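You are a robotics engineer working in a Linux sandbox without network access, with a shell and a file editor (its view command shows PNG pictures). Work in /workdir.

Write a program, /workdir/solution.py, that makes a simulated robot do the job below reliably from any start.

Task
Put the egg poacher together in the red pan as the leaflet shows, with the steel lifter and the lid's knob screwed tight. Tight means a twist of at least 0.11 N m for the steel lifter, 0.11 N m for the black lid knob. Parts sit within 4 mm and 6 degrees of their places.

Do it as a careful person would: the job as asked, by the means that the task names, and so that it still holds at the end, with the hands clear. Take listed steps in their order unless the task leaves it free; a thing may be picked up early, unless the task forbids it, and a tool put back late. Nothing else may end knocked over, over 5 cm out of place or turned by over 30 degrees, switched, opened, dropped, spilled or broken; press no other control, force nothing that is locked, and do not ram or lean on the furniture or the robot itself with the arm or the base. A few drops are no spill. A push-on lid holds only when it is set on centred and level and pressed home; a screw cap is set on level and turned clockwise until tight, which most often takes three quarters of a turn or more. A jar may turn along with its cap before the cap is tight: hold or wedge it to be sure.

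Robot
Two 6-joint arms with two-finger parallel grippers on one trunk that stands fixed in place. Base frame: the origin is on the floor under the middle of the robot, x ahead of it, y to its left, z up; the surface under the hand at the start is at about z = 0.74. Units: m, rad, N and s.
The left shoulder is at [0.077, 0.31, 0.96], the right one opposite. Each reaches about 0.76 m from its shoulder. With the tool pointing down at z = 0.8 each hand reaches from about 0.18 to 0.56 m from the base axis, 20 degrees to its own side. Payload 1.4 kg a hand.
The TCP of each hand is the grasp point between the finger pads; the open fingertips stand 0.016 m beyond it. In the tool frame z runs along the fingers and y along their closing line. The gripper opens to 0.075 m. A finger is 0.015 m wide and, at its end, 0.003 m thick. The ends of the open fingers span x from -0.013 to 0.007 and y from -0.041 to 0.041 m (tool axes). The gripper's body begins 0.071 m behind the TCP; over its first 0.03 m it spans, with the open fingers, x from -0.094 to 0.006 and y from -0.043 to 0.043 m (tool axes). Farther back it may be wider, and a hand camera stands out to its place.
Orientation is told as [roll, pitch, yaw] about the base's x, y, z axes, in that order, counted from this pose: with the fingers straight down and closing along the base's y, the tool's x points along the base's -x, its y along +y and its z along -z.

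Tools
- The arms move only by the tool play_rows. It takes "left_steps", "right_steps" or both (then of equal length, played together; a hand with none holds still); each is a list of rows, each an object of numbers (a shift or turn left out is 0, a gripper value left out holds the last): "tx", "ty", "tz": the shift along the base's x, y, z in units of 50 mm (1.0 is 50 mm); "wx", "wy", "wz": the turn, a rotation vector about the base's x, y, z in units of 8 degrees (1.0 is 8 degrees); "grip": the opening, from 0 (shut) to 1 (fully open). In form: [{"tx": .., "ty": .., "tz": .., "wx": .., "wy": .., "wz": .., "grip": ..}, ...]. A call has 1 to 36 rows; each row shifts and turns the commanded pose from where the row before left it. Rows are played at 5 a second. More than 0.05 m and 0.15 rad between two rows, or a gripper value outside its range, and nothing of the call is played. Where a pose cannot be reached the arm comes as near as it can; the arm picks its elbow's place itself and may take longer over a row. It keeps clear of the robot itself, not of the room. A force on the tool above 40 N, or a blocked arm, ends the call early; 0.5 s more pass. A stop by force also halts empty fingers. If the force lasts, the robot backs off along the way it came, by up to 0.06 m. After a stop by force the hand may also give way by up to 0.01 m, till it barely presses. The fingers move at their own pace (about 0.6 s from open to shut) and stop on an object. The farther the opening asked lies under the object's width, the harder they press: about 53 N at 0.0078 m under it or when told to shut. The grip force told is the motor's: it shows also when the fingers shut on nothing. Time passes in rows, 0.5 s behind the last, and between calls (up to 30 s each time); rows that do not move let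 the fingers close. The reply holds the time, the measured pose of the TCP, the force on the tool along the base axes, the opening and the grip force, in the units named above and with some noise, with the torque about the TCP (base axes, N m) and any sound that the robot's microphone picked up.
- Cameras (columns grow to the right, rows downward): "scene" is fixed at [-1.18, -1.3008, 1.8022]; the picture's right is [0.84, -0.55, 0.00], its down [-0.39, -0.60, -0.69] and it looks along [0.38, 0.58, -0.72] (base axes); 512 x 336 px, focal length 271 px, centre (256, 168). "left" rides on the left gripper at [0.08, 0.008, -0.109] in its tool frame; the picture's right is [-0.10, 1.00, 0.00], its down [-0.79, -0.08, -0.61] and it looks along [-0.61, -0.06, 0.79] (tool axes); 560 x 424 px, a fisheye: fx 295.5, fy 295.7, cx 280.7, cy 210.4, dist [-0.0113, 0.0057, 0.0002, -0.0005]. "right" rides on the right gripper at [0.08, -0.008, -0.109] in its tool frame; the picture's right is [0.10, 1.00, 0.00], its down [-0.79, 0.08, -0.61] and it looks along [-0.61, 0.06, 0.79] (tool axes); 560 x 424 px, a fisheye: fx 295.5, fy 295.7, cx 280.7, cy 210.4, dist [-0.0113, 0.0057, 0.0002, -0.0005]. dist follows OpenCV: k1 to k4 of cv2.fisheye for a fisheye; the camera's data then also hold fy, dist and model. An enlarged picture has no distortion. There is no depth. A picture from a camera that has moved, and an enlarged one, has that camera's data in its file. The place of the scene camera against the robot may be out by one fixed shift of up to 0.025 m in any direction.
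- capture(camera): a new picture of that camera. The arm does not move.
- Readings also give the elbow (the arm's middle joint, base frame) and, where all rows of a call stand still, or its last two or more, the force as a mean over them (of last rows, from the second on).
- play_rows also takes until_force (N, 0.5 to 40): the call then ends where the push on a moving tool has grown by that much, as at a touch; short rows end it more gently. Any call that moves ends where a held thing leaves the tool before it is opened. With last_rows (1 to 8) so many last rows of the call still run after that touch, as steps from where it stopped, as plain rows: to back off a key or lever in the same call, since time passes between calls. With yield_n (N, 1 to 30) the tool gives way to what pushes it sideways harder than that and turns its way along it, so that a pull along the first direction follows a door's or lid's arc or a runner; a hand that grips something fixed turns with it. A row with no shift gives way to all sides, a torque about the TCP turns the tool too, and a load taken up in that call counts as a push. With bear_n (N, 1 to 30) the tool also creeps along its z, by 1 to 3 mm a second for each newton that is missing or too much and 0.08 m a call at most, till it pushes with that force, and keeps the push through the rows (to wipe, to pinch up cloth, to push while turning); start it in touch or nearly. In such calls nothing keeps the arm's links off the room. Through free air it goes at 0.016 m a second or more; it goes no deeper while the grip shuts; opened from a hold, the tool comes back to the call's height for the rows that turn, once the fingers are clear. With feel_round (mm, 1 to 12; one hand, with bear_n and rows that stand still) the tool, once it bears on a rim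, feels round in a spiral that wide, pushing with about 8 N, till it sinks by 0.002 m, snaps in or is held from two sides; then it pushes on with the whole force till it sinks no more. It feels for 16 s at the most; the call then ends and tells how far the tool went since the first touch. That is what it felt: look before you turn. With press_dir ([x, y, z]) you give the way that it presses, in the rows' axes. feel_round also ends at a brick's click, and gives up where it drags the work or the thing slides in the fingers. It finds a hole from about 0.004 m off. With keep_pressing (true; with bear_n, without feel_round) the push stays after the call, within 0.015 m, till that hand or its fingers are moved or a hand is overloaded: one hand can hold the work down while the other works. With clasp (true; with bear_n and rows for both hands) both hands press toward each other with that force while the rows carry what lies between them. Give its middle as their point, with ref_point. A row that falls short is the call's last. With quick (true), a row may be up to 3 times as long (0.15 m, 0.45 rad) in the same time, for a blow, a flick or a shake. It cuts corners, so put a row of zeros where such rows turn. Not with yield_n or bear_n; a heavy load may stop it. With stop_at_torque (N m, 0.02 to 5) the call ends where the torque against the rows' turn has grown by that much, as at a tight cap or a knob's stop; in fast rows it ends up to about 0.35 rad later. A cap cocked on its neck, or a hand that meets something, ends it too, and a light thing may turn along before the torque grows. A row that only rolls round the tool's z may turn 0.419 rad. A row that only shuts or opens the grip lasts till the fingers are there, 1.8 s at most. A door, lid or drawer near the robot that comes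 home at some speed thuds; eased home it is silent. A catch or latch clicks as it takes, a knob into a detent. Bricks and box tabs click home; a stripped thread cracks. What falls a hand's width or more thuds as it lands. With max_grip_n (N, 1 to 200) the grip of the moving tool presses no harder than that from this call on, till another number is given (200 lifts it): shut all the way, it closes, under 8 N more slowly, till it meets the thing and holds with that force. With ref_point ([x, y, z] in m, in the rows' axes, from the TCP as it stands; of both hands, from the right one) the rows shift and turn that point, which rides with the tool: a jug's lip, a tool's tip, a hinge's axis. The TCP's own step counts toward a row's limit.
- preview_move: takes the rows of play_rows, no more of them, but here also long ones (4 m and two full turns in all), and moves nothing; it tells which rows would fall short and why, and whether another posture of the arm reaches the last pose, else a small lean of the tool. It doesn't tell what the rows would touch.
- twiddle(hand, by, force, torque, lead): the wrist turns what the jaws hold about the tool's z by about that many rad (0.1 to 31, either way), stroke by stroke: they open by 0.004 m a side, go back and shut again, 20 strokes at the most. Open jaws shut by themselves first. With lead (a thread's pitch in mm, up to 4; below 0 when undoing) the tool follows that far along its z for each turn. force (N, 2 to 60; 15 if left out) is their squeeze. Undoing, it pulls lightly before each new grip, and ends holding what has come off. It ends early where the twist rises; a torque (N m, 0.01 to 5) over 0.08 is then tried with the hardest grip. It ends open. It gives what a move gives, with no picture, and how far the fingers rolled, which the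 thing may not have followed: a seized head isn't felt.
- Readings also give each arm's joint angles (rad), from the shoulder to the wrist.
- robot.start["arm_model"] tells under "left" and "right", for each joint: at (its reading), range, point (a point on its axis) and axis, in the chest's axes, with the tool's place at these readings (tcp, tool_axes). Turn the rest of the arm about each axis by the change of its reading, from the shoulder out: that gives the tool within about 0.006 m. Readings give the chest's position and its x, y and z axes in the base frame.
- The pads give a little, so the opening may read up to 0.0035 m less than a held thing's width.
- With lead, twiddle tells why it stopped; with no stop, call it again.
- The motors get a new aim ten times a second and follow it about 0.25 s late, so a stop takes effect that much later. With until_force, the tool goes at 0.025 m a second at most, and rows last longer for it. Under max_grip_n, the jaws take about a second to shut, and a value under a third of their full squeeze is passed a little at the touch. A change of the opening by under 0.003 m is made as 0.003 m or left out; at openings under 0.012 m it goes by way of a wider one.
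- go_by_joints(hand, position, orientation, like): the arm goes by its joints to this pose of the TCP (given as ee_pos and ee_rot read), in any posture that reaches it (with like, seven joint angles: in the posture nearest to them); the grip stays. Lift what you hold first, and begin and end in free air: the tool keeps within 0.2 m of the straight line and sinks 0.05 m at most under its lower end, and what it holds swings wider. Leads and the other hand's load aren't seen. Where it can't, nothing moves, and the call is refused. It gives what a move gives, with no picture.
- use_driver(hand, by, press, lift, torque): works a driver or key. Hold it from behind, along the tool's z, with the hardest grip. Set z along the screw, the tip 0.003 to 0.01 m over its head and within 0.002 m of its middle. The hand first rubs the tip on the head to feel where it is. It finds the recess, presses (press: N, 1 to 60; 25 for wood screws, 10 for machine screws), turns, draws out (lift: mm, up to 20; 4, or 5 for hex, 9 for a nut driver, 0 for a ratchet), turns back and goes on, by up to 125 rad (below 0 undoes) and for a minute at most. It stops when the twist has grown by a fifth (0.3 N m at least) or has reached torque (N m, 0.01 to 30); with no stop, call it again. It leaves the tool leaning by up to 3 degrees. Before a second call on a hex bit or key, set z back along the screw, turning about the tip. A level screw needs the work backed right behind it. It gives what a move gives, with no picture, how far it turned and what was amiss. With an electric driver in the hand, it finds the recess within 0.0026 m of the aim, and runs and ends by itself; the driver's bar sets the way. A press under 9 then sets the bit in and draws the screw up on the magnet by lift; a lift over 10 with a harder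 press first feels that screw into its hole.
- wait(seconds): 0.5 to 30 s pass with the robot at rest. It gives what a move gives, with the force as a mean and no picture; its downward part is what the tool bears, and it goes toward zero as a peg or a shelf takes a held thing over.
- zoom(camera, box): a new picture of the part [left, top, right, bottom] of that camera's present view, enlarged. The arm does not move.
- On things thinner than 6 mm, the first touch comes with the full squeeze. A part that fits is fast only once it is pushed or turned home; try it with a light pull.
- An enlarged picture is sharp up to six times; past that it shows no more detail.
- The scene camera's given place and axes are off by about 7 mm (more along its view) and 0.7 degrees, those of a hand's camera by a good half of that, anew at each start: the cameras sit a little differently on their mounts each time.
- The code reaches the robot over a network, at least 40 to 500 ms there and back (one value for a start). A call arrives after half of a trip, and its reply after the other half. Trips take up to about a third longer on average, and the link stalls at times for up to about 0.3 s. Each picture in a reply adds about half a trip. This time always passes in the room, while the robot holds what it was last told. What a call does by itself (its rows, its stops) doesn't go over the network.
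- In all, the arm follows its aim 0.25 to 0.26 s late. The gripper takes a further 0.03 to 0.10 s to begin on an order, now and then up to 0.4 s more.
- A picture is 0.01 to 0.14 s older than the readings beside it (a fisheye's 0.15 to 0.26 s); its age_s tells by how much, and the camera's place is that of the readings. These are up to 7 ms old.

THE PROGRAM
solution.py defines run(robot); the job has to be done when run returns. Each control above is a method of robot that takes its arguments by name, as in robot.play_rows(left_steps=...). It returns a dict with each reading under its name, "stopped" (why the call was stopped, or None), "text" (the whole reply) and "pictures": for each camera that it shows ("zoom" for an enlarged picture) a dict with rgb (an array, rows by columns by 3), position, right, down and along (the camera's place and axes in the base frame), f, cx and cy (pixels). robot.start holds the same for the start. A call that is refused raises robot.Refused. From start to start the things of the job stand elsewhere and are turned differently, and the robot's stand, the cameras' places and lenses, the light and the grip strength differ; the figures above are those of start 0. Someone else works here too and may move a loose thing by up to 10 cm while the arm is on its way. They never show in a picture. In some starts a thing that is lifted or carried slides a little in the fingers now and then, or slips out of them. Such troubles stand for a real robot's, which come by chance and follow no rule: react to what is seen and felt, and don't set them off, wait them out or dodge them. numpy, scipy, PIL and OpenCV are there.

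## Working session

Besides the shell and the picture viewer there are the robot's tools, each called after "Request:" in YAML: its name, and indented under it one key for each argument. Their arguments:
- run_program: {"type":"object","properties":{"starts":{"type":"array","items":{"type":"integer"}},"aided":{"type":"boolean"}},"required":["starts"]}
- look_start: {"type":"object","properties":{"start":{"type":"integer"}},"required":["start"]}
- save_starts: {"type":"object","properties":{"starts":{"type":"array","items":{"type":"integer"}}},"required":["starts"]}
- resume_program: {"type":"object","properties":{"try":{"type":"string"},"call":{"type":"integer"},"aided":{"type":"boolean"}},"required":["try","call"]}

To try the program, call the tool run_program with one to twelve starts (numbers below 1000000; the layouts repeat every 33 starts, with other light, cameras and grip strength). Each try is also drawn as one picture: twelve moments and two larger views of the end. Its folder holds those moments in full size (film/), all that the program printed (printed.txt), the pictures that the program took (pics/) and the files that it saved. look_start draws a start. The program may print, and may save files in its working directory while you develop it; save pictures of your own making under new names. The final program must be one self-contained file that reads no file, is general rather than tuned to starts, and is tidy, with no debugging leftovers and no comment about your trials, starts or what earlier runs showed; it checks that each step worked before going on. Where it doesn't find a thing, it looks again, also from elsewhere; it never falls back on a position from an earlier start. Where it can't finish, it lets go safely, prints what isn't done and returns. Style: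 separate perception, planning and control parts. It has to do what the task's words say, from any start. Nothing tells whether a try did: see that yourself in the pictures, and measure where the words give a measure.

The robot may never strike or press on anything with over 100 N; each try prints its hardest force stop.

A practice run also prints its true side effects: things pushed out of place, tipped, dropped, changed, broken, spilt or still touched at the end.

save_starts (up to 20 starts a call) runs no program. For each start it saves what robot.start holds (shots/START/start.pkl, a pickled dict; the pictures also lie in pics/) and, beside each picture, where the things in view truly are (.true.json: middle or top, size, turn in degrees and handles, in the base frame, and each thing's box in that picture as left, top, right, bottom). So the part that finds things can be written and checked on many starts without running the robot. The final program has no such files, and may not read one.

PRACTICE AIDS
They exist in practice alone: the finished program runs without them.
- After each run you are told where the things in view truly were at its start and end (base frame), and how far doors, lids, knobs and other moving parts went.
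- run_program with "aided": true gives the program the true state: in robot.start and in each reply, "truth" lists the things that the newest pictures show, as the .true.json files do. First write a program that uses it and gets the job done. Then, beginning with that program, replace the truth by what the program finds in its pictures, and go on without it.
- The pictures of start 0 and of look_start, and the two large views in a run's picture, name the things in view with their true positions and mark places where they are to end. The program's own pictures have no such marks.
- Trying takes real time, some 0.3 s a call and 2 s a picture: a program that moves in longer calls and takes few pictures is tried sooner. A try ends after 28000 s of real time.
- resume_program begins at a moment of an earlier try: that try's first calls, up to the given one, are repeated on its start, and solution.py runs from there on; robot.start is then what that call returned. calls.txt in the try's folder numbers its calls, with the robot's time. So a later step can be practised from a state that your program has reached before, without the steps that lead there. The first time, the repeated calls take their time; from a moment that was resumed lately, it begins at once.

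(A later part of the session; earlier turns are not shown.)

```bash
cd /workdir; cat src/c_view.py src/d_fit.py
```

```text
# ======================================================================================
# Perception
# ======================================================================================

def sample(image, uv):
    """Bilinear samples of an image at an array of pixel positions."""
    flat = np.asarray(uv, np.float32).reshape(-1, 2)
    padded = np.zeros((-(-len(flat) // 1024) * 1024, 2), np.float32)
    padded[:len(flat)] = flat
    values = cv2.remap(image, padded.reshape(-1, 1024, 2), None, cv2.INTER_LINEAR)
    return values.reshape(len(padded), -1)[:len(flat)].reshape(np.shape(uv)[:-1] + image.shape[2:])


def blur(image, sigma):
    return cv2.GaussianBlur(image, (0, 0), sigma)


def squared_slopes(image):
    """The gradient of a picture's logarithm as a complex number (down, right), squared."""
    soft = np.log(blur(image, 0.8) + 20)
    return ((cv2.Sobel(soft, -1, 0, 1) + 1j * cv2.Sobel(soft, -1, 1, 0)) ** 2).mean(-1)


def edginess(image):
    """Near one on an edge, with twice the angle of its normal as the phase."""
    squares = squared_slopes(image)
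    return squares / (abs(squares) + 0.3 ** 2)


def given_pose(picture):
    axes = np.array([picture["right"], picture["down"], picture["along"]]).T
    return shift(picture["position"]) @ rotate(Rotation.from_matrix(axes).as_rotvec())


class View:
    """A hand camera's picture, with the true pose of the camera and what the hand hides."""

    def __init__(self, picture, model, opening):
        self.picture, self.side, self.opening = picture, model.side, opening
        self.rgb = picture["rgb"].astype(np.float32)
        self.f, self._blurred = picture["f"], {}
        self.focal = np.array([picture["f"], picture.get("fy", picture["f"])])
        self.centre = np.array([picture["cx"], picture["cy"]])
        self.lens = picture["dist"] if picture.get("model") == "fisheye" else None
        read_tool = given_pose(picture) @ inverse(model.given_mount)
        self.q = joints_for(self.side, read_tool)
        self.place(model)

    def place(self, model, pose=None):
        self.pose = model.tool(self.q) @ model.mount if pose is None else pose
        self.tool = self.pose @ inverse(model.mount)
        self.eye = self.pose[:3, 3]
        self.free = self._free_mask()

    def blurred(self, sigma):
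        sigma = 1.4 ** round(np.log(max(sigma, 0.7)) / np.log(1.4))
        if sigma not in self._blurred:
            self._blurred[sigma] = blur(self.rgb, sigma)
        return self._blurred[sigma]

    def edges(self):
        edges = edginess(self.rgb) * self.free
        return blur(np.dstack([edges.real, edges.imag]), 1)

    def _bend(self, angle):
        return 1 + np.polyval(np.r_[self.lens[::-1], 0], angle ** 2)

    def project(self, points, pose=None):
        pose = self.pose if pose is None else pose
        local = (points - pose[:3, 3]) @ pose[:3, :3]
        if self.lens is None:
            scale = 1 / np.maximum(local[..., 2], 1e-4)
        else:
            radius = np.hypot(local[..., 0], local[..., 1]) + 1e-12
            angle = np.arctan2(radius, local[..., 2])
            scale = angle * self._bend(angle) / radius
        return self.centre + self.focal * local[..., :2] * scale[..., None]

    def local_rays(self, uv):
        xy = (uv - self.centre) / self.focal
        if self.lens is None:
            return unit(np.concatenate([xy, np.ones_like(xy[..., :1])], -1))
        bent = angle = np.linalg.norm(xy, axis=-1, keepdims=True)
        for _ in range(4):
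            angle = bent / self._bend(angle)
        return np.concatenate([unit(xy) * np.sin(angle), np.cos(angle)], -1)

    def on_level(self, uv, z):
        """Where the rays through these pixels meet the level z."""
        rays = self.local_rays(np.asarray(uv, float)) @ self.pose[:3, :3].T
        return self.eye + rays * (z - self.eye[2]) / np.minimum(rays[..., 2:], -1e-3)

    def edge_pixels(self, points, tangents, pose=None):
        """Where an outline's points fall in the picture, and its normals there."""
        uv = self.project(points, pose)
        along = unit(self.project(points + 1e-4 * tangents, pose) - uv)
        return uv, along[..., ::-1] * [-1, 1]

    def hide(self, mask, points):
        """Clears the picture of a convex body in a mask."""
        hull = cv2.convexHull(np.int32(np.clip(self.project(points), -3000, 3000)))
        cv2.fillConvexPoly(mask, hull, 0)

    def _free_mask(self):
        mask = np.ones(self.rgb.shape[:2], np.uint8)
        for hull in hand_hulls(self.opening):
            self.hide(mask, transform(self.tool, hull))
        if self.lens is not None:
            rows, columns = np.indices(mask.shape)
            mask[np.hypot(columns - self.centre[0], rows - self.centre[1]) > 1.04 * self.f] = 0
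        size = 2 * int(max(2, self.f / 250)) + 1
        return cv2.erode(mask, np.ones((size, size)), borderValue=0).astype(np.float32)

    def sees(self, points):
        return sample(self.free, self.project(points)) > 0.99


def level_grid(step, x_range, y_range):
    """The points of a map on the floor, with x along its rows and y along its columns."""
    x, y = np.meshgrid(np.arange(*x_range, step), np.arange(*y_range, step), indexing="ij")
    return np.stack([x, y, np.zeros_like(x)], -1)


def top_view(view, grid, hiders=()):
    """The picture laid onto a level grid, and where it is valid."""
    uv, free = view.project(grid), view.free.copy()
    for thing in hiders:
        view.hide(free, transform(thing.pose, thing.shape.sparse))
    return sample(view.rgb, uv), (sample(free, uv) > 0.99) & (length(grid - view.eye) < 0.55)


def erode(mask, size):
    return cv2.erode(mask.astype(np.uint8), np.ones((size, size))) > 0


def dilate(mask, size):
    return ~erode(~mask, size)


def coloured(image, red_to_green, green_to_blue):
    """Where the ratios of a picture's colours lie within two ranges."""
    red, green, blue = np.moveaxis(blur(image, 1.2) + 1, -1, 0)
    return ((red > red_to_green[0] * green) & (red < red_to_green[1] * green)
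            & (green > green_to_blue[0] * blue) & (green < green_to_blue[1] * blue))


WOOD, YELLOW, RED = ((1.08, 1.6), (1.1, 1.8)), ((0.95, 1.7), (1.9, 300)), ((1.65, 300), (0.6, 1.6))


def strongest_edges(profile, offsets):
    """The offset and height of the peak in each row of edge strengths."""
    best = np.clip(profile.argmax(1), 1, len(offsets) - 2)
    before, peak, after = (profile[np.arange(len(best)), best + k] for k in (-1, 0, 1))
    fraction = 0.5 * (after - before) / np.maximum(2 * peak - before - after, 1e-9)
    return offsets[best] + np.clip(fraction, -1, 1) * (offsets[1] - offsets[0]), peak


def jacobian(function, x, step=1e-5):
    value = function(x)
    return np.stack([(function(x + step * e) - value) / step for e in np.eye(len(x))], -1)


# ---- Calibration: the readings are some degrees off, anew at each start ---------------

def finger_edges(views, model):
    """Finds the open fingers' outline in the mean of one camera's pictures.

    Returns the outline's points in the tool frame, their pixels and the normals there.
    """
    half = 500 * views[0].opening
    lines = (((-8.7, 0, 14), (-35.05, 0, -25)), ((7.7, 5.3, -6), (7.7, 1.73, 14)),
             ((7.7, 17.8, -40), (7.7, 6.16, -12)))
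    points, tangents = [], []
    for sign, (a, b) in itertools.product((1, -1), lines):
        a, b = ((np.array(p) + [0, half, 0]) * [1, sign, 1] * MM for p in (a, b))
        points += list(np.linspace(a, b, 14)[1:-1])
        tangents += [unit(b - a) * sign] * 12
    points, tangents, view = np.array(points), np.array(tangents), views[0]
    grey = np.mean([v.rgb for v in views], axis=(0, 3))
    soft = blur(np.log(grey + 10), 1.5)
    _, normals = view.edge_pixels(points, tangents, model.mount)
    shifts = np.array(list(itertools.product(np.arange(-16, 16.1) * MM, repeat=3)))
    uv = view.project(points - shifts[:, None], model.mount)
    contrast = sample(soft, uv + 2 * normals) - sample(soft, uv - 2 * normals)
    uv = uv[np.clip(contrast, -0.3, 0.3).mean(1).argmax()]
    offsets = np.arange(-4, 4.1, 0.5)
    line = uv[:, None] + offsets[:, None] * normals[:, None]
    sharp = blur(grey, 0.8)
    rise = sample(sharp, line + normals[:, None]) - sample(sharp, line - normals[:, None])
    return points, uv + strongest_edges(rise, offsets)[0][:, None] * normals, normals


def grain_features(view):
    """SIFT features of the table's wood grain: their places, descriptors and rays."""
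    step = 1.25 * MM
    grid = level_grid(step, (0.14, 0.9), view.eye[1] + np.array([-0.45, 0.45])) + TABLE_Z * Z
    image, valid = top_view(view, grid)
    mask = erode(valid & coloured(image, *WOOD), 7)
    grey, weight = image.mean(-1), mask.astype(np.float32)
    grain = blur(grey, 0.7) * (blur(weight, 8) + 1e-6) / (blur(grey * weight, 8) + 1e-3) - 1
    grain = np.clip(128 + 700 * grain * weight, 0, 255).astype(np.uint8)
    sift = cv2.SIFT_create(1500, contrastThreshold=0.01)
    found = {k.pt: k for k in sift.detect(grain, erode(mask, 5).astype(np.uint8))}
    keys, descriptors = sift.compute(grain, [cv2.KeyPoint(*k.pt, k.size, 0) for k in found.values()])
    places = grid[0, 0] + np.array([(k.pt[1], k.pt[0], 0) for k in keys]).reshape(-1, 3) * step
    return places[:, :2], descriptors, view.local_rays(view.project(places))


def grain_matches(views):
    """Spots of the table seen in two pictures: the pictures' numbers and the two rays."""
    features, numbers, rays = [grain_features(v) for v in views], [], []
    for i, j in itertools.combinations(range(len(views)), 2):
        (xy_i, sift_i, rays_i), (xy_j, sift_j, rays_j) = features[i], features[j]
        if min(len(xy_i), len(xy_j)) < 20:
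            continue
        pairs = np.array([(a.queryIdx, a.trainIdx) for a, b in cv2.BFMatcher().knnMatch(sift_i, sift_j, 2)
                          if a.distance < 0.8 * b.distance], int).reshape(-1, 2)
        pairs = pairs[np.linalg.norm(xy_i[pairs[:, 0]] - xy_j[pairs[:, 1]], axis=1) < 0.12]
        if len(pairs) < 12:
            continue
        _, agree = cv2.findHomography(xy_i[pairs[:, 0]], xy_j[pairs[:, 1]], cv2.RANSAC, 1.5 * MM)
        pairs = pairs[agree[:, 0] > 0]
        if len(pairs) >= 12:
            for a, b in pairs[::1 + len(pairs) // 80]:
                numbers.append((i, j))
                rays.append((rays_i[a], rays_j[b]))
    return np.array(numbers, int).reshape(-1, 2), np.array(rays).reshape(-1, 2, 3)


def calibrate(views, models):
    """Fits each arm's joint offsets and camera mount, and each picture's pose.

    The wood grain has to agree between all pictures, and the fingers have to lie where the
    camera sees them. Returns the new arm models and the median misfit on the table.
    """
    numbers, rays = grain_matches(views)
    own = {s: [i for i, v in enumerate(views) if v.side == s] for s in SIDES}
    fingers = {s: finger_edges([views[i] for i in own[s]], models[s]) for s in SIDES}
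    play = np.repeat([0.6 * MM, 0.1 * DEG], 3)
    poses, joints = np.array([v.pose for v in views]), np.array([v.q for v in views])
    errors, count = np.array([models[s].errors for s in SIDES]), len(views)
    size = 6 * count + errors.size

    def spots(step):
        moved = nudged(poses, step)[numbers]
        world = np.einsum("nkij,nkj->nki", moved[..., :3, :3], rays)
        return moved[..., :2, 3] + world[..., :2] * (TABLE_Z - moved[..., 2:3, 3]) / world[..., 2:]

    def arm_misfit(side, error):
        model = ArmModel(side, models[side].given_mount, error)
        points, uv, normals = fingers[side]
        outline = ((views[own[side][0]].project(points, model.mount) - uv) * normals).sum(1)
        cameras = difference(poses[own[side]], model.tool(joints[own[side]]) @ model.mount)
        return np.r_[(cameras / play).ravel(), (error - model.USUAL) / model.SPREAD, outline / 0.3]

    for tolerance in np.geomspace(40 * MM, 0.8 * MM, 14).tolist() + [0.8 * MM] * 4:
        gaps = -np.diff(spots(np.zeros(6)), axis=1)[:, 0]
        weight = 1 / (1.5 * MM) / np.sqrt(1 + (gaps ** 2).sum(1) / tolerance ** 2)
        slopes = jacobian(spots, np.zeros(6)) * np.array([1, -1])[:, None, None] * weight[:, None, None, None]
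        rows = np.broadcast_to(2 * np.arange(len(gaps))[:, None, None, None] + np.arange(2)[:, None], slopes.shape)
        columns = np.broadcast_to(6 * numbers[:, :, None, None] + np.arange(6), slopes.shape)
        table = sparse.csr_matrix((slopes.ravel(), (rows.ravel(), columns.ravel())), (gaps.size, size))
        normal, pull = (table.T @ table).toarray(), table.T @ (gaps * weight[:, None]).ravel()
        for k, side in enumerate(SIDES):
            misfit = arm_misfit(side, errors[k])
            block = np.zeros((len(misfit), size))
            block[:, 6 * count + 15 * k:][:, :15] = jacobian(lambda e: arm_misfit(side, e), errors[k])
            for row, i in enumerate(own[side]):
                block[6 * row:6 * row + 6, 6 * i:6 * i + 6] = np.diag(1 / play)
            trust, edge = np.ones(len(misfit)), slice(-len(fingers[side][0]), None)
            trust[edge] /= 1 + (misfit[edge] * 0.5 * MM / tolerance) ** 2
            normal, pull = normal + block.T * trust @ block, pull + block.T * trust @ misfit
        step = -np.linalg.solve(normal, pull)
        poses = nudged(poses, step[:6 * count].reshape(-1, 6))
        errors = errors + step[6 * count:].reshape(2, -1)
    fitted = {s: ArmModel(s, models[s].given_mount, e) for s, e in zip(SIDES, errors)}
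    for view, pose in zip(views, poses):
        view.place(fitted[view.side], pose)
    return fitted, np.median(np.linalg.norm(gaps, axis=1)) if len(gaps) > 200 else np.inf


# ---- Fitting a shape's outline to the edges in pictures ------------------------------

def edges_near(view, points, tangents, reach):
    """Searches a picture across an outline, up to the reach to either side.

    Returns the directions of search, and for each point the offsets and the worth (0 to 1)
    of its best edges.
    """
    across = unit(np.cross(tangents, points - view.eye))
    pixel = np.median(length(points - view.eye)) / view.f
    step = max(reach / 16, 0.7 * pixel)
    count = int(max(4, reach / step)) + 2
    offsets = np.arange(-count, count + 1) * step
    uv = view.project(points)
    normal = (view.project(points + step * across) - uv) / step
    along = unit(normal)[:, ::-1] * [-1, 1] * (2 * step / pixel)
    strips = uv[:, None] + offsets[:, None] * normal[:, None] + np.multiply.outer([-1, 0, 1], along)[:, :, None]
    colour = sample(view.blurred(0.8 * step / pixel), strips)
    mean = colour.mean(0)
    strength = length(mean[:, 2:] - mean[:, :-2]) - 0.4 * length(colour[2] - colour[0])[:, 1:-1]
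    before, here, after = strength[:, :-2], strength[:, 1:-1], strength[:, 2:]
    contrast = np.maximum(here, 0) / (length(mean[:, 2:-2]) + 60)
    worth = contrast ** 2 / (contrast ** 2 + 0.025 ** 2) * (here > before) * (here >= after)
    places = offsets[2:-2] + 0.5 * step * (after - before) / np.maximum(2 * here - before - after, 1e-6)
    best = np.argsort(-worth, axis=1)[:, :4]
    return across, np.take_along_axis(places, best, 1), np.take_along_axis(worth, best, 1), step


class Evidence:
    """The edges near a shape's outline in some pictures, as a function of a small step of its pose."""

    def __init__(self, shape, pose, views, reach, others=()):
        self.centre, found = shape.centre(pose), []
        for view in views:
            points, tangents = shape.outline(pose, view.eye)
            seen = view.sees(points)
            for other in others:
                if other.shape.may_hide(other.pose, self.centre, shape.radius, view.eye):
                    seen &= ~other.shape.hides(other.pose, points, view.eye)
            if seen.sum() >= 8:
                across, places, worth, step = edges_near(view, points[seen], tangents[seen], reach)
                slopes = np.c_[across, np.cross(points[seen] - self.centre, across)]
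                slack = np.hypot(1.3 * step, (0.15 if len(views) == 1 else 0.6) * MM)
                found.append((slopes / slack, places / slack, worth))
        found = found or [(np.zeros((1, 6)), np.zeros((1, 4)), np.zeros((1, 4)))]
        self.slopes, self.places, self.worth = (np.vstack(column) for column in zip(*found))

    def matches(self, steps, stride=1):
        misses = self.places[::stride].astype(np.float32) - (steps @ self.slopes[::stride].T).astype(np.float32)[..., None]
        return self.worth[::stride].astype(np.float32) * np.exp(-0.5 * misses ** 2)

    def score(self, steps, stride=1):
        return self.matches(steps, stride).max(-1).mean(-1)

    def surplus(self):
        """How many more of the outline's points are found than by chance."""
        return (self.score(np.zeros(6)) - 0.3) * len(self.slopes)

    def search(self, spread):
        """The best step among random ones, drawn ever closer round the best."""
        random, centre, width = np.random.default_rng(0), np.zeros(6), spread
        for _ in range(4):
            steps = np.r_[[centre], centre + width * random.normal(size=(400, 6))]
            merit = self.score(steps, 1 + len(self.slopes) // 200) - 0.004 * ((steps / spread) ** 2).sum(1)
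            centre, width = steps[merit.argmax()], 0.55 * width
        return centre

    def refine(self, step, offset, spread):
        """Weighted least squares from a step, held by a prior from which the pose is already offset."""
        rows = np.arange(len(self.slopes))
        for _ in range(6):
            matches = self.matches(step)
            best = matches.argmax(1)
            weighted = self.slopes.T * matches[rows, best] * 40 / len(rows)
            step = np.linalg.solve(weighted @ self.slopes + np.diag(spread ** -2.0),
                                   weighted @ self.places[rows, best] - offset / spread ** 2)
        return step


def fit(shape, pose, views, spread, others=(), reaches=(12 * MM, 4 * MM, 1.5 * MM)):
    """The pose near a given one that best lays the shape's outline on the pictures' edges.

    The spread tells how far off the given pose may be. Returns the pose and the share of the
    outline that was found.
    """
    total = np.zeros(6)
    for reach in reaches:
        evidence = Evidence(shape, pose, views, reach, others)
        limit = np.repeat([0.4 * reach, 0.4 * reach / shape.radius], 3)
        step = evidence.refine(evidence.search(np.minimum(spread, limit)), total, spread)
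        pose = shift(evidence.centre + step[:3]) @ rotate(step[3:]) @ shift(-evidence.centre) @ pose
        total += step
    return pose, evidence.score(step) * min(1, len(evidence.slopes) / 30)
```

```bash
cd /workdir; cat src/e_find.py src/e_world.py src/g_control.py
```

```text
# ---- Finding things on the table -----------------------------------------------------

MAP_STEP = 2 * MM
MAP = level_grid(MAP_STEP, (0.0, 0.9), (-0.7, 0.84))


def map_cells(points):
    """The rows and columns of the map under these points."""
    cells = np.rint((points[..., :2] - MAP[0, 0, :2]) / MAP_STEP).astype(int)
    return tuple(np.moveaxis(np.clip(cells, 0, np.array(MAP.shape[:2]) - 1), -1, 0))


def pooled(views, z, feature, hiders=(), kind=np.float32):
    """A map of a feature of the pictures on the level z: its mean over those that see each spot."""
    total, count = np.zeros(MAP.shape[:2], kind), np.full(MAP.shape[:2], 0.5, np.float32)
    for view in views:
        window = tuple(slice(*ends) for ends in map_cells(view.eye + np.array([[-0.45], [0.45]])))
        image, valid = top_view(view, MAP[window] + z * Z, hiders)
        valid = erode(valid, 5)
        total[window] += feature(image, valid) * valid
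        count[window] += valid
    return total / count


def busyness(image, valid):
    """Large where edges of several directions lie close together, as on a small thing."""
    squares = squared_slopes(image) * valid
    edges = squares / np.sqrt(abs(squares) + 0.1)
    return blur(abs(edges), 4) - np.hypot(blur(edges.real, 4), blur(edges.imag, 4))


def peaks(response, count, spacing):
    """The cells of the highest local maxima of a map."""
    cells = np.argwhere((response == ndimage.maximum_filter(response, int(spacing / MAP_STEP))) & (response > 0))
    return cells[np.argsort(-response[tuple(cells.T)])[:count]]


def best_of(scored, count):
    return [item for _, item in sorted(scored, key=lambda entry: -entry[0])[:count]]


def trace_guesses(shape, views, height, levels, yaws, allowed):
    """Upright poses at which the edges on the table match those that a large thing has at one height."""
    points, tangents = shape.outline(np.eye(4), 3 * Z)
    level = (abs(points[:, 2] - height) < 2 * MM) & (abs(tangents[:, 2]) < 0.1)
    spectra = []
    for yaw in yaws:
        trace = np.zeros(MAP.shape[:2], np.complex64)
        cells = np.rint(transform(spin(Z, yaw), points[level])[:, :2] / MAP_STEP).astype(int)
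        trace[tuple(cells.T)] = -np.exp(2j * (heading(tangents[level]) + yaw))
        spectra.append(fft.fft2(trace).conj())
    found = []
    for z in levels:
        edges = fft.fft2(pooled(views, z + height, lambda image, _: edginess(image), kind=np.complex64))
        responses = np.array([blur(fft.ifft2(edges * spectrum).real, 1) for spectrum in spectra])
        found += [(responses[:, i, j].max(), shift(MAP[i, j] + z * Z) @ spin(Z, yaws[responses[:, i, j].argmax()]))
                  for i, j in peaks(responses.max(0) * allowed, 4, 0.05)]
    return best_of(found, 5)


def views_of(shape, pose, views, others, count=5):
    """The nearest views that show a thing's middle."""
    centre = shape.centre(pose)[None]
    showing = [view for view in views if shape.radius > 0.05 and view.sees(transform(pose, shape.sparse)).mean() > 0.4
               or view.sees(centre)[0] and not any(o.shape.hides(o.pose, centre, view.eye)[0] for o in others)]
    return sorted(showing, key=lambda view: length(view.eye - centre[0]))[:count]


def scan(shape, pose, views, offsets):
    """How well a thing's outline runs along the pictures' edges when it is shifted by each offset."""
    total, centre = np.zeros(len(offsets)), shape.centre(pose)
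    for view in views:
        points, tangents = shape.outline(pose, view.eye)
        uv, normals = view.edge_pixels(points[::1 + len(points) // 50], tangents[::1 + len(points) // 50])
        edges = sample(view.edges, uv + (view.project(centre + offsets) - view.project(centre))[:, None])
        doubled = np.c_[normals[:, 1] ** 2 - normals[:, 0] ** 2, 2 * normals.prod(1)]
        total += (edges * doubled).sum(-1).mean(-1)
    return total / (len(views) + 0.5)


def blob_guesses(shape, spots, views, others):
    """The poses at rest near some spots that best match the pictures' edges, two for each tilt."""
    steps, guesses = np.arange(-21, 22, 3), []
    offsets = lattice(steps, steps, (0, 5, 10)) * MM
    showing = [views_of(shape, shape.resting(spot, np.eye(4)), views, others) for spot in spots]
    for lean in shape.tilts:
        turns, found = spin(Z, around(1 + int(15.5 * np.sin(lean)))) @ spin(Y, lean), []
        for spot, own_views in zip(spots, showing):
            for pose in shape.resting(spot, turns):
                scores = scan(shape, pose, own_views, offsets)
                found.append((scores.max(), shift(offsets[scores.argmax()]) @ pose))
        guesses += best_of(found, 2)
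    return guesses


def best_spin(shape, pose, views, others):
    """The pose turned about its own axis so that most of its outline is found."""
    if shape not in (PAN, PLATE, CUP):
        return pose
    poses = pose @ spin(Z, np.arange(0, shape.period, 6 * DEG))
    return max(poses, key=lambda p: Evidence(shape, p, views, 6 * MM, others).surplus())


def best_fit(shape, guesses, views, others):
    """The best pose that comes of several rough guesses, and its score."""
    spread, rough, fine = np.repeat([5 * MM, min(12 * DEG, 8 * MM / shape.radius)], 3), [], [(None, 0)]
    for pose in guesses:
        pose, score = fit(shape, pose, views_of(shape, pose, views, others), spread, others, (8 * MM, 4 * MM))
        rough.append((score, pose))
    tried = []
    for pose in best_of(rough, 4):
        if not any(apart(pose, p) < 4 * MM and axis_of(pose) @ axis_of(p) > 0.99 for p in tried):
            tried.append(pose)
            showing = views_of(shape, pose, views, others)
            fine.append(fit(shape, best_spin(shape, pose, showing, others), showing, spread, others, (4 * MM, 2 * MM)))
    return max(fine, key=lambda entry: entry[1])


# ---- What is known of the table ------------------------------------------------------

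SEEN_WELL = 0.45  # the least score of a fit that counts as seeing the thing


@dataclass(eq=False)
class Thing:
    shape: Shape
    pose: np.ndarray = None  # None while it isn't found


def shadow(points, margin=0.0):
    """The cells of the map under a convex body."""
    mask = np.zeros(MAP.shape[:2], np.uint8)
    cv2.fillConvexPoly(mask, cv2.convexHull(np.int32(np.stack(map_cells(points)[::-1], -1))), 1)
    return dilate(mask > 0, 1 + 2 * int(margin / MAP_STEP))


def cloud_of(thing):
    return transform(thing.pose, thing.shape.cloud)


class World:
    """The things of the job and the ground that they lie on."""

    def __init__(self):
        self.pan, self.leaflet, self.plate, self.lid, self.knob, self.lifter = (
            Thing(shape) for shape in (PAN, LEAFLET, PLATE, LID, KNOB, LIFTER))
        self.boards, self.cups = [Thing(BOARD) for _ in range(2)], [Thing(CUP) for _ in range(4)]
        self.things = [self.pan, self.leaflet, *self.boards, self.plate, self.lid, *self.cups, self.knob, self.lifter]
        self.table = self.cloth = self.ribs = np.zeros(MAP.shape[:2], bool)

    def known(self, *but):
        return [t for t in self.things if t.pose is not None and t.shape is not BOARD and t not in but]

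    def map_table(self, views):
        """Finds the table's top by its wood, and cloth on it by its red checks."""
        wood = erode(pooled(views, TABLE_Z, lambda image, _: coloured(image, *WOOD)) > 0.45, 7)
        labels, _ = ndimage.label(wood)
        sizes = np.bincount(labels.ravel())[labels]
        self.table = shadow(MAP[wood & (sizes > 0.3 * sizes[wood].max(initial=0))])
        red = pooled(views, TABLE_Z + 0.015, lambda image, _: coloured(image, *RED), self.known()) > 0.35
        self.cloth = dilate(red, 23) & self.table

    def guesses(self, thing, views):
        """Rough poses at which a thing may lie."""
        shape, allowed = thing.shape, dilate(self.table, 15) & ~self.cloth
        for other in self.things:
            if other.pose is not None and (other.shape is not BOARD or shape is BOARD):
                allowed &= ~shadow(cloud_of(other), 0.1 * (shape is BOARD))
        grounds = TABLE_Z + np.array([0, 10, 20]) * MM
        if shape is PAN:
            return trace_guesses(shape, views, RIM, grounds[:1], [0], allowed)
        if shape is LEAFLET:
            return trace_guesses(shape, views, 0, grounds[:1], np.arange(-30, 30, 1.5) * DEG, erode(self.table, 61))
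        if shape is BOARD:
            return trace_guesses(shape, views, 10 * MM, grounds[:1], np.arange(-45, 45, 2) * DEG, allowed)
        if shape is PLATE:
            return trace_guesses(shape, views, PLATE_TOP, grounds, np.arange(0, 90, 10) * DEG, allowed)
        if shape is LID:
            return trace_guesses(shape, views, 10 * MM, grounds[:2], [0], allowed)
        feature, count = (lambda image, _: coloured(image, *YELLOW), 2) if shape is CUP else (busyness, 8)
        response = blur(pooled(views, TABLE_Z + shape.middle[2] + 2 * MM, feature, self.known()), 4) * allowed
        return blob_guesses(shape, MAP[tuple(peaks(response, count, 0.04).T)] + TABLE_Z * Z, views, self.known())

    def search(self, thing, views):
        thing.pose = None
        pose, score = best_fit(thing.shape, self.guesses(thing, views), views, self.known())
        thing.pose = pose if score > 0.3 else None
        return score


# ======================================================================================
# Control
# ======================================================================================

ROW_KEYS = ("tx", "ty", "tz", "wx", "wy", "wz")
ROW_UNITS = np.repeat([0.05, 8 * DEG], 3)
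ROWS_IN_A_CALL = 36


class Hand:
    """One arm with its gripper and camera, told where the tool is truly to go."""

    def __init__(self, robot, side):
        self.robot, self.side, self.reply = robot, side, robot.start
        self.model = ArmModel(side, inverse(self.read_pose) @ given_pose(robot.start["pictures"][side]))

    def reading(self, name):
        return np.array(self.reply[f"{self.side}_{name}"], float)

    @property
    def read_pose(self):
        turn = Rotation.from_euler("xyz", self.reading("ee_rot")).as_rotvec()
        return shift(self.reading("ee_pos")) @ rotate(turn) @ TOOL_DOWN

    @property
    def q(self):
        return joints_for(self.side, self.read_pose)

    @property
    def pose(self):
        return self.model.tool(self.q)

    @property
    def opening(self):
        return float(self.reading("grip_width"))

    @property
    def force(self):
        return self.reading("ft_force")

    def play(self, rows, **options):
        """Plays rows, and tells whether all of them were played."""
        self.reply = self.robot.play_rows(**{f"{self.side}_steps": rows}, **options)
        return not self.reply["stopped"] and not any("out of reach" in key for key in self.reply)

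    def step(self, steps, opening=None, rest=1, **options):
        """Takes steps of the pose, a row for each, and rests for some rows."""
        rows = [dict(zip(ROW_KEYS, row)) for row in (np.asarray(steps) / ROW_UNITS).tolist()] + [{}] * rest
        if opening is not None:
            rows[0] = dict(rows[0], grip=opening / FULL_OPENING)
        return all(self.play(rows[k:k + ROWS_IN_A_CALL], **options) for k in range(0, len(rows), ROWS_IN_A_CALL))

    def follow(self, path, pace=0.04, **options):
        """Goes along a finely divided path of joint angles, easing in and out; pace is the longest row."""
        poses = forward(self.side, path)
        steps = difference(poses[1:], poses[:-1])
        effort = np.maximum(length(steps[:, :3]) / pace, length(steps[:, 3:]) / min(0.13, 8 * pace))
        progress = np.r_[0, np.cumsum(effort + 1e-9)]
        count = int(progress[-1]) + 3
        speeds = np.minimum(np.minimum(np.arange(count), np.arange(count)[::-1]) + 1, 3)
        marks = np.r_[0, np.cumsum(speeds)] / speeds.sum() * progress[-1]
        poses = forward(self.side, np.stack([np.interp(marks, progress, joint) for joint in path.T], -1))
        return self.step(difference(poses[1:], poses[:-1]), **options)

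    def travel(self, pose, **options):
        return self.follow(np.linspace(self.q, self.model.joints(pose), 40), **options)

    def glide(self, pose, pace=0.01, **options):
        """Goes to a pose in a straight line."""
        steps = np.linspace(0, difference(pose, self.pose), 20)
        return self.follow(self.model.joints(nudged(self.pose, steps)), pace, **options)

    def settle(self, pose, within=0.5 * MM):
        """Makes up for friction and sag till the tool rests at the pose; False if it bears on something."""
        for _ in range(8):
            miss = difference(pose, self.pose)
            level, height, turn = length(miss[:2]) > within, abs(miss[2]) > 2 * within, length(miss[3:]) > 0.6 * DEG
            if not (level or height or turn) or length(self.force) > 6:
                break
            self.step([np.clip(miss * np.repeat([level, height, turn], [2, 1, 3]), -0.02, 0.02)])
        return length(self.force) < 6

    def open_to(self, opening):
        self.play([{"grip": opening / FULL_OPENING}])

    def squeeze(self, force):
        self.play([{"grip": 0.0}, {}, {}], max_grip_n=force)

    def capture(self):
        reply = self.robot.capture(camera=self.side)
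        return View(reply["pictures"][self.side], self.model, self.opening)

    def zoom(self, box):
        reply = self.robot.zoom(camera=self.side, box=[int(edge) for edge in box])
        return View(reply["pictures"]["zoom"], self.model, self.opening)
```

```bash
cd /workdir; cat dev.py lib.py t14.py t12.py sh.py
```

```text
import pickle,builtins,time
np.set_printoptions(precision=2,suppress=True,linewidth=170)
_f=open("log.txt","w")
def print(*a): builtins.print(*a,file=_f,flush=True)
LOG=[]
def save(): pickle.dump(LOG,open('log.pkl','wb'))
def keep(view,tag='',**k):
    LOG.append(dict(tag=tag,pic=view.picture,side=view.side,opening=view.opening,pose=view.pose,**k)); return view
D=np.radians
U6=np.repeat([MM,DEG],3)
def truth(reply):
    t=reply['truth']; t=t['things'] if isinstance(t,dict) else t
    o={}
    for x in t: o.setdefault(x['name'],[]).append(x)
    return o
SURVEY=[(.36,.5,.98,20,10),(.55,.42,.92,15,30),(.52,.1,.92,-25,25),(.36,.1,.98,-100,10),(.36,.1,.98,-30,10),(.36,.1,.98,40,10),(.35,.2,.92,70,25),(.35,.2,.92,70,-20),(.35,.2,.9,0,30),(.25,.28,1.0,0,-5)]
def mirror(side,x,y,z,yaw,pitch):
    s=1 if side=='left' else -1
    return tool_pose((x,s*y,z),s*yaw*DEG,pitch*DEG)
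def park(h): h.travel(mirror(h.side,.28,.42,1.0,0,10))
def survey(H):
    V=[]
    for s in ('right','left'):
        for p in SURVEY:
            H[s].travel(mirror(s,*p),rest=2); V.append(H[s].capture())
        park(H[s])
    m,fit=calibrate(V,{s:H[s].model for s in SIDES})
    for s in SIDES: H[s].model=m[s]
    LOG.append(dict(tag='cal',models={s:(m[s].given_mount,m[s].errors) for s in SIDES}))
    for v in V: keep(v,'survey')
    print('fit',fit*1000)
    return V
def look_pose(P,dist,yaw,pitch,ang=12):
    T=tool_pose((0,0,0),yaw,pitch)
    local=np.array([0.08,0,-0.109])+dist*np.array([-np.sin(ang*DEG),0,np.cos(ang*DEG)])
    return shift(np.array(P)-T[:3,:3]@local)@T
def zoom_at(h,v,P,rad):
    uv=v.project(np.array(P,float));r=max(47,rad/length(np.array(P)-v.eye)*v.f*1.1)
    return h.zoom([max(0,uv[0]-r),max(0,uv[1]-r),min(560,uv[0]+r),min(424,uv[1]+r)])
def show(h,tag='',pose=None):
    print(tag,'t',h.reply['time'],place_of(h.pose).round(4).tolist(),'' if pose is None else difference(h.pose,pose)/U6,'F',h.reply.get(h.side+'_mean force',h.reading('ft_force')),'M',h.reading('moment'),h.opening,h.reading('grip_force'),h.reply['stopped'])
PAD=np.array([0.3,0,11])*MM
def grasp(point,az,pitch): return tool_pose(point,az,pitch)@shift(-PAD)
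def tip(p): return (5*np.cos(p)+7.4*abs(np.sin(p)))*MM
GAUGE=spin(Z,-0.85*DEG)
def closeup(h,shape,pose,tag,spread=(2,2,2,1,1,2),others=(),rad=None,at=None):
    v=keep(h.capture(),tag+'_wide'); z=zoom_at(h,v,transform(pose,(shape.middle if at is None else at)[None])[0],rad or shape.radius*1.2)
    p,s=fit(shape,pose,[z],np.array(spread)*U6,others); keep(z,tag,items=[(shape.name,p)])
    print(tag,'fit',place_of(p).round(4).tolist(),'yaw',round(yaw_of(p)/DEG,1),'tilt',round(tilt(p)/DEG,1),'moved',difference(p,pose)/U6,'score',round(s,2))
    return p
def up(M,d): return shift((0,0,d))@M
from types import SimpleNamespace as NS
def restore(robot):
    for s in SIDES: robot.start.setdefault('pictures',{}).setdefault(s,dict(right=X,down=Y,along=Z,position=X))
    H={s:Hand(robot,s) for s in SIDES}
    for s in SIDES: H[s].model=ArmModel(s,*map(np.array,STATE['models'][s]))
    LOG.append(dict(tag='cal',models={s:(H[s].model.given_mount,H[s].model.errors) for s in SIDES}))
    return H,NS(**{k:np.array(v) for k,v in STATE.items() if k!='models'})
def store(H,**k):
    print('STATE',dict(**{a:b.round(6).tolist() for a,b in k.items()},models={s:(H[s].model.given_mount.round(6).tolist(),H[s].model.errors.round(6).tolist()) for s in SIDES})); save()
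def level(p): return shift(place_of(p))@spin(Z,yaw_of(p))
def vsettle(h,M,**k):
    a=h.step
    print('    start',difference(h.pose,M)/U6)
    def w(*x,**k):
        r=a(*x,**k); print('         ',difference(h.pose,M)/U6); return r
    h.step=w; h.settle(M,**k); del h.step
def tr(robot,names=('steel lifter','cup plate'),cam='left'):
    t=truth(robot.capture(camera=cam))
    print('      TRUE',[(n[:9],x['centre'],x['yaw'],x['tilt']) for n in names for x in t.get(n,[])])
def extra(h): return [l for l in h.reply['text'].split('\n') if not l.startswith(('right','chest','left','time'))]
import glob,pickle,time,sys
exec(compile(''.join(open(f).read() for f in sorted(glob.glob('/workdir/src/*.py'))),'src','exec'))
np.set_printoptions(precision=2,suppress=True,linewidth=170)
_R=np.eye(4);_R[:3,:3]=Rotation.from_matrix(np.array([[0,1,0],[-0.7907,0,-0.6122],[-0.6122,0,0.7907]]).T).as_matrix()
MOUNT={h:shift((0.0801,s*0.0078,-0.1093))@spin(Z,s*np.radians(5.6))@_R for h,s in (('left',1),('right',-1))}
U6=np.repeat([MM,DEG],3)
def draw(view,items,size=None,crop=None):
    im=np.uint8(np.clip(255*(view.rgb/255)**0.75,0,255))[...,::-1].copy()
    k=2 if crop is None else 4
    im=cv2.resize(im,None,fx=k,fy=k,interpolation=cv2.INTER_CUBIC)
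    for shape,pose in items:
        p,t=shape.outline(pose,view.eye); ok=view.sees(p)
        for (u,v),o in zip(view.project(p),ok): cv2.circle(im,(int(((u+.5)*k-.5)*8),int(((v+.5)*k-.5)*8)),20,(255,0,255) if o else (255,128,0),-1,cv2.LINE_AA,3)
    if crop is not None:
        u,v=view.project(np.array(crop[0]))*k; r=crop[1]/length(np.array(crop[0])-view.eye)*view.f*k
        im=cv2.warpAffine(im,np.array([[1,0,r-u],[0,1,r-v]]),(int(2*r),int(2*r)))
    im=im[::-1,::-1]
    if size:
        s=size/max(im.shape[:2]); im=cv2.resize(im,None,fx=s,fy=s,interpolation=cv2.INTER_AREA)
        im=cv2.copyMakeBorder(im,0,size-im.shape[0],0,size-im.shape[1],0)
    return np.ascontiguousarray(im)
def sheet(ims,cols,name='v/a.png'):
    ims=list(ims)
    while len(ims)%cols: ims.append(ims[0]*0)
    cv2.imwrite(name,np.vstack([np.hstack(ims[i:i+cols]) for i in range(0,len(ims),cols)]))
def label(im,t): cv2.putText(im,t,(3,16),0,.55,(0,255,255),1,cv2.LINE_AA); return im
SH={s.name:s for s in (PAN,PLATE,LIFTER,CUP,LID,KNOB,BOARD)}
def load(d):
    L=pickle.load(open(d+'/log.pkl','rb'))
    cal=[e for e in L if e['tag']=='cal'][0]
    models={s:ArmModel(s,*cal['models'][s]) for s in SIDES}
    V=[]
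    for e in L:
        if e['tag']=='survey':
            v=View(e['pic'],models[e['side']],e['opening']);v.place(models[e['side']],e['pose']);V.append(v)
    return V,models,L
def true_things(n):
    import json
    o={}
    for cam in ('scene','left','right'):
        for f in glob.glob('/workdir/shots/%d/**/*%s.true.json'%(n%33,cam),recursive=True):
            t=json.load(open(f)); t=t['things'] if isinstance(t,dict) else t
            for x in t: o[(x['name'],tuple(np.round(x.get('centre',[0,0,0]),2)))]=x
    return list(o.values())
def world(d):
    W=World(); P,W.table,W.cloth=pickle.load(open(d+'/world.pkl','rb'))
    for x,p in zip(W.things,P): x.pose=p
    return W
def gauge(W,t):
    a=[];b=[]
    for x,n in [(W.pan,'red poacher pan'),(W.plate,'cup plate'),(W.lid,'glass lid')]+[(c,'poaching cup') for c in W.cups]:
        c=x.shape.centre(x.pose); y=min(t[n],key=lambda y:length(c-y['centre'])); a.append(y['centre'][:2]); b.append(c[:2])
    M=cv2.estimateAffinePartial2D(np.array(a)*1000,np.array(b)*1000,method=cv2.LMEDS)[0]
    return lambda p:np.r_[M[:,:2]@p[:2]+M[:,2]/1000,p[2]]
from lib import *
from t12 import tt
NAMES={'pan':'red poacher pan','cup':'poaching cup','lid knob':'black lid knob'}
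def check(W,t):
    out=[]
    for x in W.things:
        if x.pose is None: out.append(x.shape.name+' MISSING'); continue
        c=x.shape.centre(x.pose)
        cand=[y for n,ys in t.items() for y in ys if n==NAMES.get(x.shape.name,x.shape.name) or x.shape is BOARD and 'board' in n]
        y=min(cand,key=lambda y:length(c-y['centre']))
        d=length((c-y['centre'])[:2])/MM; dt=tilt(x.pose)/DEG-y['tilt']; dy=wrap(yaw_of(x.pose)-y['yaw']*DEG,x.shape.period)/DEG if x.shape in(CUP,PLATE) else wrap(yaw_of(x.pose)-(y['yaw']+90)*DEG,np.pi)/DEG if x.shape is PAN else 0
        if d>(45 if x.shape is LEAFLET else 22) or abs(dt)>6 and x.shape is not LEAFLET or abs(dy)>7: out.append('%s d%.0f dt%.0f dy%.0f'%(x.shape.name,d,dt,dy))
    return out
if __name__=='__main__':
  for d in sys.argv[1:]:
    V,models,L=load(d); t=tt(L); t0=time.time()
    W=World(); S=[]
    W.map_table(V); W.cloth[:]=False
    for x in W.things:
        S.append(W.search(x,V))
        if x is W.leaflet: W.map_table(V)
    print(d[5:],np.array(S),round(time.time()-t0),check(W,t),flush=True)
    pickle.dump(([x.pose for x in W.things],W.table,W.cloth),open(d+'/world.pkl','wb'))
from lib import *
def tt(L):
    o={}
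    for t in [e for e in L if e['tag']=='truth'][0]['truth']:
        for n,xs in t.items():
            if len(xs)>=len(o.get(n,[])): o[n]=xs
    return o
if __name__=='__main__':
  ims=[]
  for n in range(11):
    V,models,L=load('runs/022_start%d'%n); t=tt(L)
    lf=t['leaflet'][0]; print(n,lf['centre'],lf['size'],lf['yaw'],np.round(np.subtract(lf['centre'],t['red poacher pan'][0]['centre']),3))
    if n in (0,9):
        best=None
        for lean in (15,20,25,30):
          for hh in (0.27,0.285,0.3):
            S=Shape('l',[Block((0,-210,0),(1,210,hh*1000),12)])
            p=shift(np.array(lf['centre'])*[1,1,0]+[0,0,0.74])@spin(Z,(lf['yaw']+90)*DEG)@shift((-0.09,0,0))@spin(Y,lean*DEG)
            vs=[v for v in V if v.sees(transform(p,S.cloud[::500])).mean()>0.3]
            q,s=fit(S,p,vs,np.array([10,10,2,1,3,3])*U6,reaches=(24*MM,10*MM,4*MM))
            if best is None or s>best[0]: best=(s,hh,q,S)
        s,hh,q,S=best; print('  ',s,hh,place_of(q).round(3),tilt(q)/DEG,len(vs))
        ims+=[draw(v,[(S,q)],530) for v in vs[:3]]
  sheet(ims,3)
from lib import *
import re
d=sorted(glob.glob('runs/*'))[-1] if sys.argv[1]=='-' else glob.glob('runs/%s*'%sys.argv[1])[0]
L=pickle.load(open(d+'/log.pkl','rb'))
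cal=[e for e in L if e['tag']=='cal'][0]
models={s:ArmModel(s,*cal['models'][s]) for s in SIDES}
SH={s.name:s for s in (PAN,PLATE,LIFTER,CUP,LID,KNOB,BOARD)}
def view(i):
    e=L[i];v=View(e['pic'],models[e['side']],e['opening']);v.place(models[e['side']],e['pose']);return v
if __name__=='__main__':
    a=sys.argv[2]
    if re.fullmatch(r'[\d,:]+',a): idx=[i for t in a.split(',') for i in (range(*map(int,t.split(':'))) if ':' in t else [int(t)]) if i<len(L) and 'pic' in L[i]]
    else: idx=[i for i,e in enumerate(L) if 'pic' in e and re.fullmatch(a,e['tag'])]
    n=len(idx);cols=int(sys.argv[3]) if len(sys.argv)>3 else (3 if n<=6 else 4 if n<=12 else 6); size=min(560,1600//cols)
    sheet([label(draw(view(i),[(SH[k],p) for k,p in L[i].get('items',[])],size),'%d %s'%(i,L[i]['tag'])) for i in idx],cols); print(idx)
```

```bash
cd /workdir; ls e runs; for f in e/e11.py e/e12.py e/e13.py; do echo "## $f"; cat $f; done; cat tab.py | head -40
```

```text
e:
e1.py
e10.py
e11.py
e12.py
e13.py
e2.py
e3.py
e4.py
e5.py
e6.py
e7.py
e8.py
e9.py

runs:
003_start0
004_start0
005_start14
006_start0
006_start1
006_start2
007_start0
008_start0
009_start0
010_start0
011_start0
012_start0
013_start0
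014_start0
015_start0
016_start0
017_start0
018_start0
019_start0
020_start0
021_start0
022_start0
022_start1
022_start10
022_start2
022_start3
022_start4
022_start5
022_start6
022_start7
022_start8
022_start9
## e/e11.py
def run(robot):
    H,S=restore(robot); h=H['left']; r=H['right']
    h.open_to(0.036); h.glide(up(h.pose,0.07)); pan=closeup(h,PAN,S.pan,'pan'); park(h)
    lid=GAUGE@shift((0.485,-0.251,0.75)); P=D(30)
    r.travel(look_pose(place_of(lid),0.25,D(5),D(20)),opening=0.03); lid=closeup(r,LID,lid,'lid',(5,5,2,1,1,.1))
    def G(lid): return grasp(place_of(lid)+[0,0,LID_TOP+0.002+tip(P)],D(10),P)
    r.travel(up(G(lid),0.03)); lid=closeup(r,LID,lid,'lid',rad=0.03,at=np.array([0,0,0.03])); T=G(lid)
    r.glide(up(T,0.003)); r.settle(T); show(r,'ready',T); r.squeeze(60); show(r,'squeezed',T); held=inverse(r.pose)@lid
    r.glide(up(T,0.03),pace=0.01,rest=3); show(r,'lifted',T); held=inverse(r.pose)@closeup(r,LID,r.pose@held,'held',(2,2,2,3,3,.1)); tr(robot,('glass lid',),'right')
    r.glide(up(T,0.1),pace=0.02); 
    goal=shift(place_of(pan)+[0,0,RIM-LID_LIP])@spin(Z,yaw_of(lid)+D(32)); T=goal@inverse(held); print(r.model.joints(up(T,.03)))
    r.travel(up(T,0.04),pace=0.025); held=inverse(r.pose)@closeup(r,LID,r.pose@held,'held',(2,2,2,3,3,.1));  tr(robot,('glass lid',),'right')
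    pan=closeup(r,PAN,pan,'pan',others=[NS(shape=LID,pose=r.pose@held)])
    goal=shift(place_of(pan)+[0,0,RIM-LID_LIP])@spin(Z,yaw_of(lid)+D(32)); T=goal@inverse(held)
    vsettle(r,up(T,0.012)); r.glide(up(T,-0.004),pace=0.003,rest=3); show(r,'placed',T); r.open_to(0.03); show(r,'opened',T); r.glide(up(T,0.04))
    lid=closeup(r,LID,goal,'lid'); tr(robot,('glass lid','red poacher pan'),'right')
    knob=GAUGE@shift((0.514,-0.095,0.75)); P=D(25)
    def G(k): return grasp(place_of(k)+[0,0,0.027],D(30),P)
    r.travel(up(r.pose,0.03)); r.travel(up(G(knob),0.12),opening=0.06); knob=closeup(r,KNOB,knob,'knob',(5,5,2,1,1,.1))
    r.travel(up(G(knob),0.03)); knob=closeup(r,KNOB,knob,'knob',(2,2,2,1,1,.1)); T=G(knob)
    r.glide(up(T,0.003)); r.settle(T); r.squeeze(30); show(r,'squeezed',T); held=inverse(r.pose)@knob
    r.glide(up(T,0.13),pace=0.02); held=inverse(r.pose)@closeup(r,KNOB,r.pose@held,'held',(2,2,2,2,2,.1))
    def over(d): return shift(place_of(lid)+[0,0,LID_TOP+STUD_LENGTH+d])@spin(Z,yaw_of(knob)+D(12))@inverse(held)
    print(r.model.joints(over(0.02)))
    r.travel(over(0.02)); lid=closeup(r,LID,lid,'lid',(2,2,1,.5,.5,.1),others=[NS(shape=KNOB,pose=r.pose@held)],rad=0.03,at=np.array([0,0,0.045]))
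    held=inverse(r.pose)@closeup(r,KNOB,r.pose@held,'held',(2,2,2,2,2,.1),rad=0.035,at=np.zeros(3))
    vsettle(r,over(0.004),within=0.3*MM)
    for k in range(8):
        r.step([[0,0,-0.002,0,0,0]],rest=2); print('rel',(place_of(r.pose@held)-place_of(lid))/MM-[0,0,29],r.force)
    tr(robot,('glass lid','black lid knob'),'right')
    store(H,pan=pan,lid=lid,held=held)
## e/e12.py
def run(robot):
    H,S=restore(robot); h=H['left']; r=H['right']
    r.open_to(0.06); r.glide(shift((-0.02,-0.02,0.04))@r.pose); park(r)
    P=D(18); a0=D(-27)
    lid=shift((0.4831,0.0845,0.8027)); knob=up(lid,0.033)
    def T(az): return grasp(place_of(knob)+[0,0,0.028],a0+az,P)
    h.travel(up(T(0),0.05),opening=0.056); lid=closeup(h,LID,lid,'lid',(3,3,2,1,1,.1),others=[NS(shape=KNOB,pose=knob)]); knob=closeup(h,KNOB,up(level(lid),0.033),'knob',(1,1,3,1,1,.1))
    print('gap',(knob[2,3]-lid[2,3]-LID_TOP)/MM)
    h.travel(up(T(D(50)),0.04))
    for k in range(26):
        if k:
            h.open_to(0.056)
            path=np.array([T(a) for a in np.linspace(yaw_of(h.pose@TOOL_DOWN)-a0,D(50),20)])
            h.follow(np.r_[[h.q],h.model.joints(path)[1:]])
        else: h.glide(T(D(50)))
        h.settle(T(D(50)),within=0.7*MM); h.squeeze(35); show(h,'grip',T(D(50)))
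        n=16
        ref=(h.pose[:3,:3]@PAD).tolist()
        h.step([[0,0,0,0,0,0]]*4+[[0,0,0,0,0,-100/n*DEG]]*n,rest=2,ref_point=ref,bear_n=8,press_dir=[0,0,-1],stop_at_torque=0.2)
        show(h,'  end',T(D(-50))); 
        stopped=h.reply['stopped']
        knob=up(knob,-0.00027)
        if k%3==0 or stopped: tr(robot,('glass lid','black lid knob','red poacher pan'))
        if stopped: break
    for k in range(14):
        ref=(h.pose[:3,:3]@PAD).tolist()
        h.step([[0,0,0,0,0,-2*DEG]],rest=3,ref_point=ref,bear_n=14,press_dir=[0,0,-1],keep_pressing=True)
        print(k,round(yaw_of(h.pose@TOOL_DOWN)/DEG,1),h.force,h.reading('moment'),extra(h))
        if k%3==1: tr(robot,('glass lid','black lid knob','red poacher pan'))
    save()
## e/e13.py
def run(robot):
    H={s:Hand(robot,s) for s in SIDES}
    cap=robot.capture; TR=[]
    class R:
        def __getattr__(s,k): return getattr(robot,k)
        def capture(s,**k):
            r=cap(**k); TR.append(truth(r)); return r
    for s in SIDES: H[s].robot=R()
    V=survey(H)
    LOG.append(dict(tag='truth',truth=TR))
    LOG.append(dict(tag='scene',scene=robot.start['pictures']['scene']))
    h=H['left']
    for s in SIDES:
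        h=H[s]; T=mirror(s,.45,.2,.95,-20,20); h.travel(T,rest=3); show(h,'arrive',T); vsettle(h,T,within=0.3*MM)
        for d in (-0.02,0.02):
            h.step([[0,0,d/4,0,0,0]]*4,rest=3); show(h,'z',up(T,min(d,0)))
        for d in (-0.8,0.8):
            h.step([[0,0,0,0,0,d/8]]*8,rest=3); show(h,'turn')
        park(h)
    save()
import json,glob,pickle,sys
for s in range(9,33):
    th={}
    for c in ['scene','left','right']:
        for t in json.load(open(f'shots/{s}/pics/000_{c}.true.json'))['things']:
            th[(t['name'],tuple(t.get('centre',t.get('top',()))))]=t
    st=pickle.load(open(f'shots/{s}/start.pkl','rb'))
    o=f'{s}: '
    for k in sorted(th):
        t=th[k]
        if 'size' not in t: o+=str(t); continue
        n={'black lid knob':'K','cream draining board':'cb','cup plate':'P','glass lid':'L','grey draining board':'gb','poaching cup':'c','red poacher pan':'PAN','steel lifter':'S'}.get(t['name'],t['name'])
        o+=f"{n}({t['centre'][0]:.2f},{t['centre'][1]:.2f},{t['centre'][2]:.3f}"+(f",t{t['tilt']}" if t['tilt'] else '')+(f",y{t['yaw']:.0f}" if n in 'PAN L' else '')+") "
    print(o)
```

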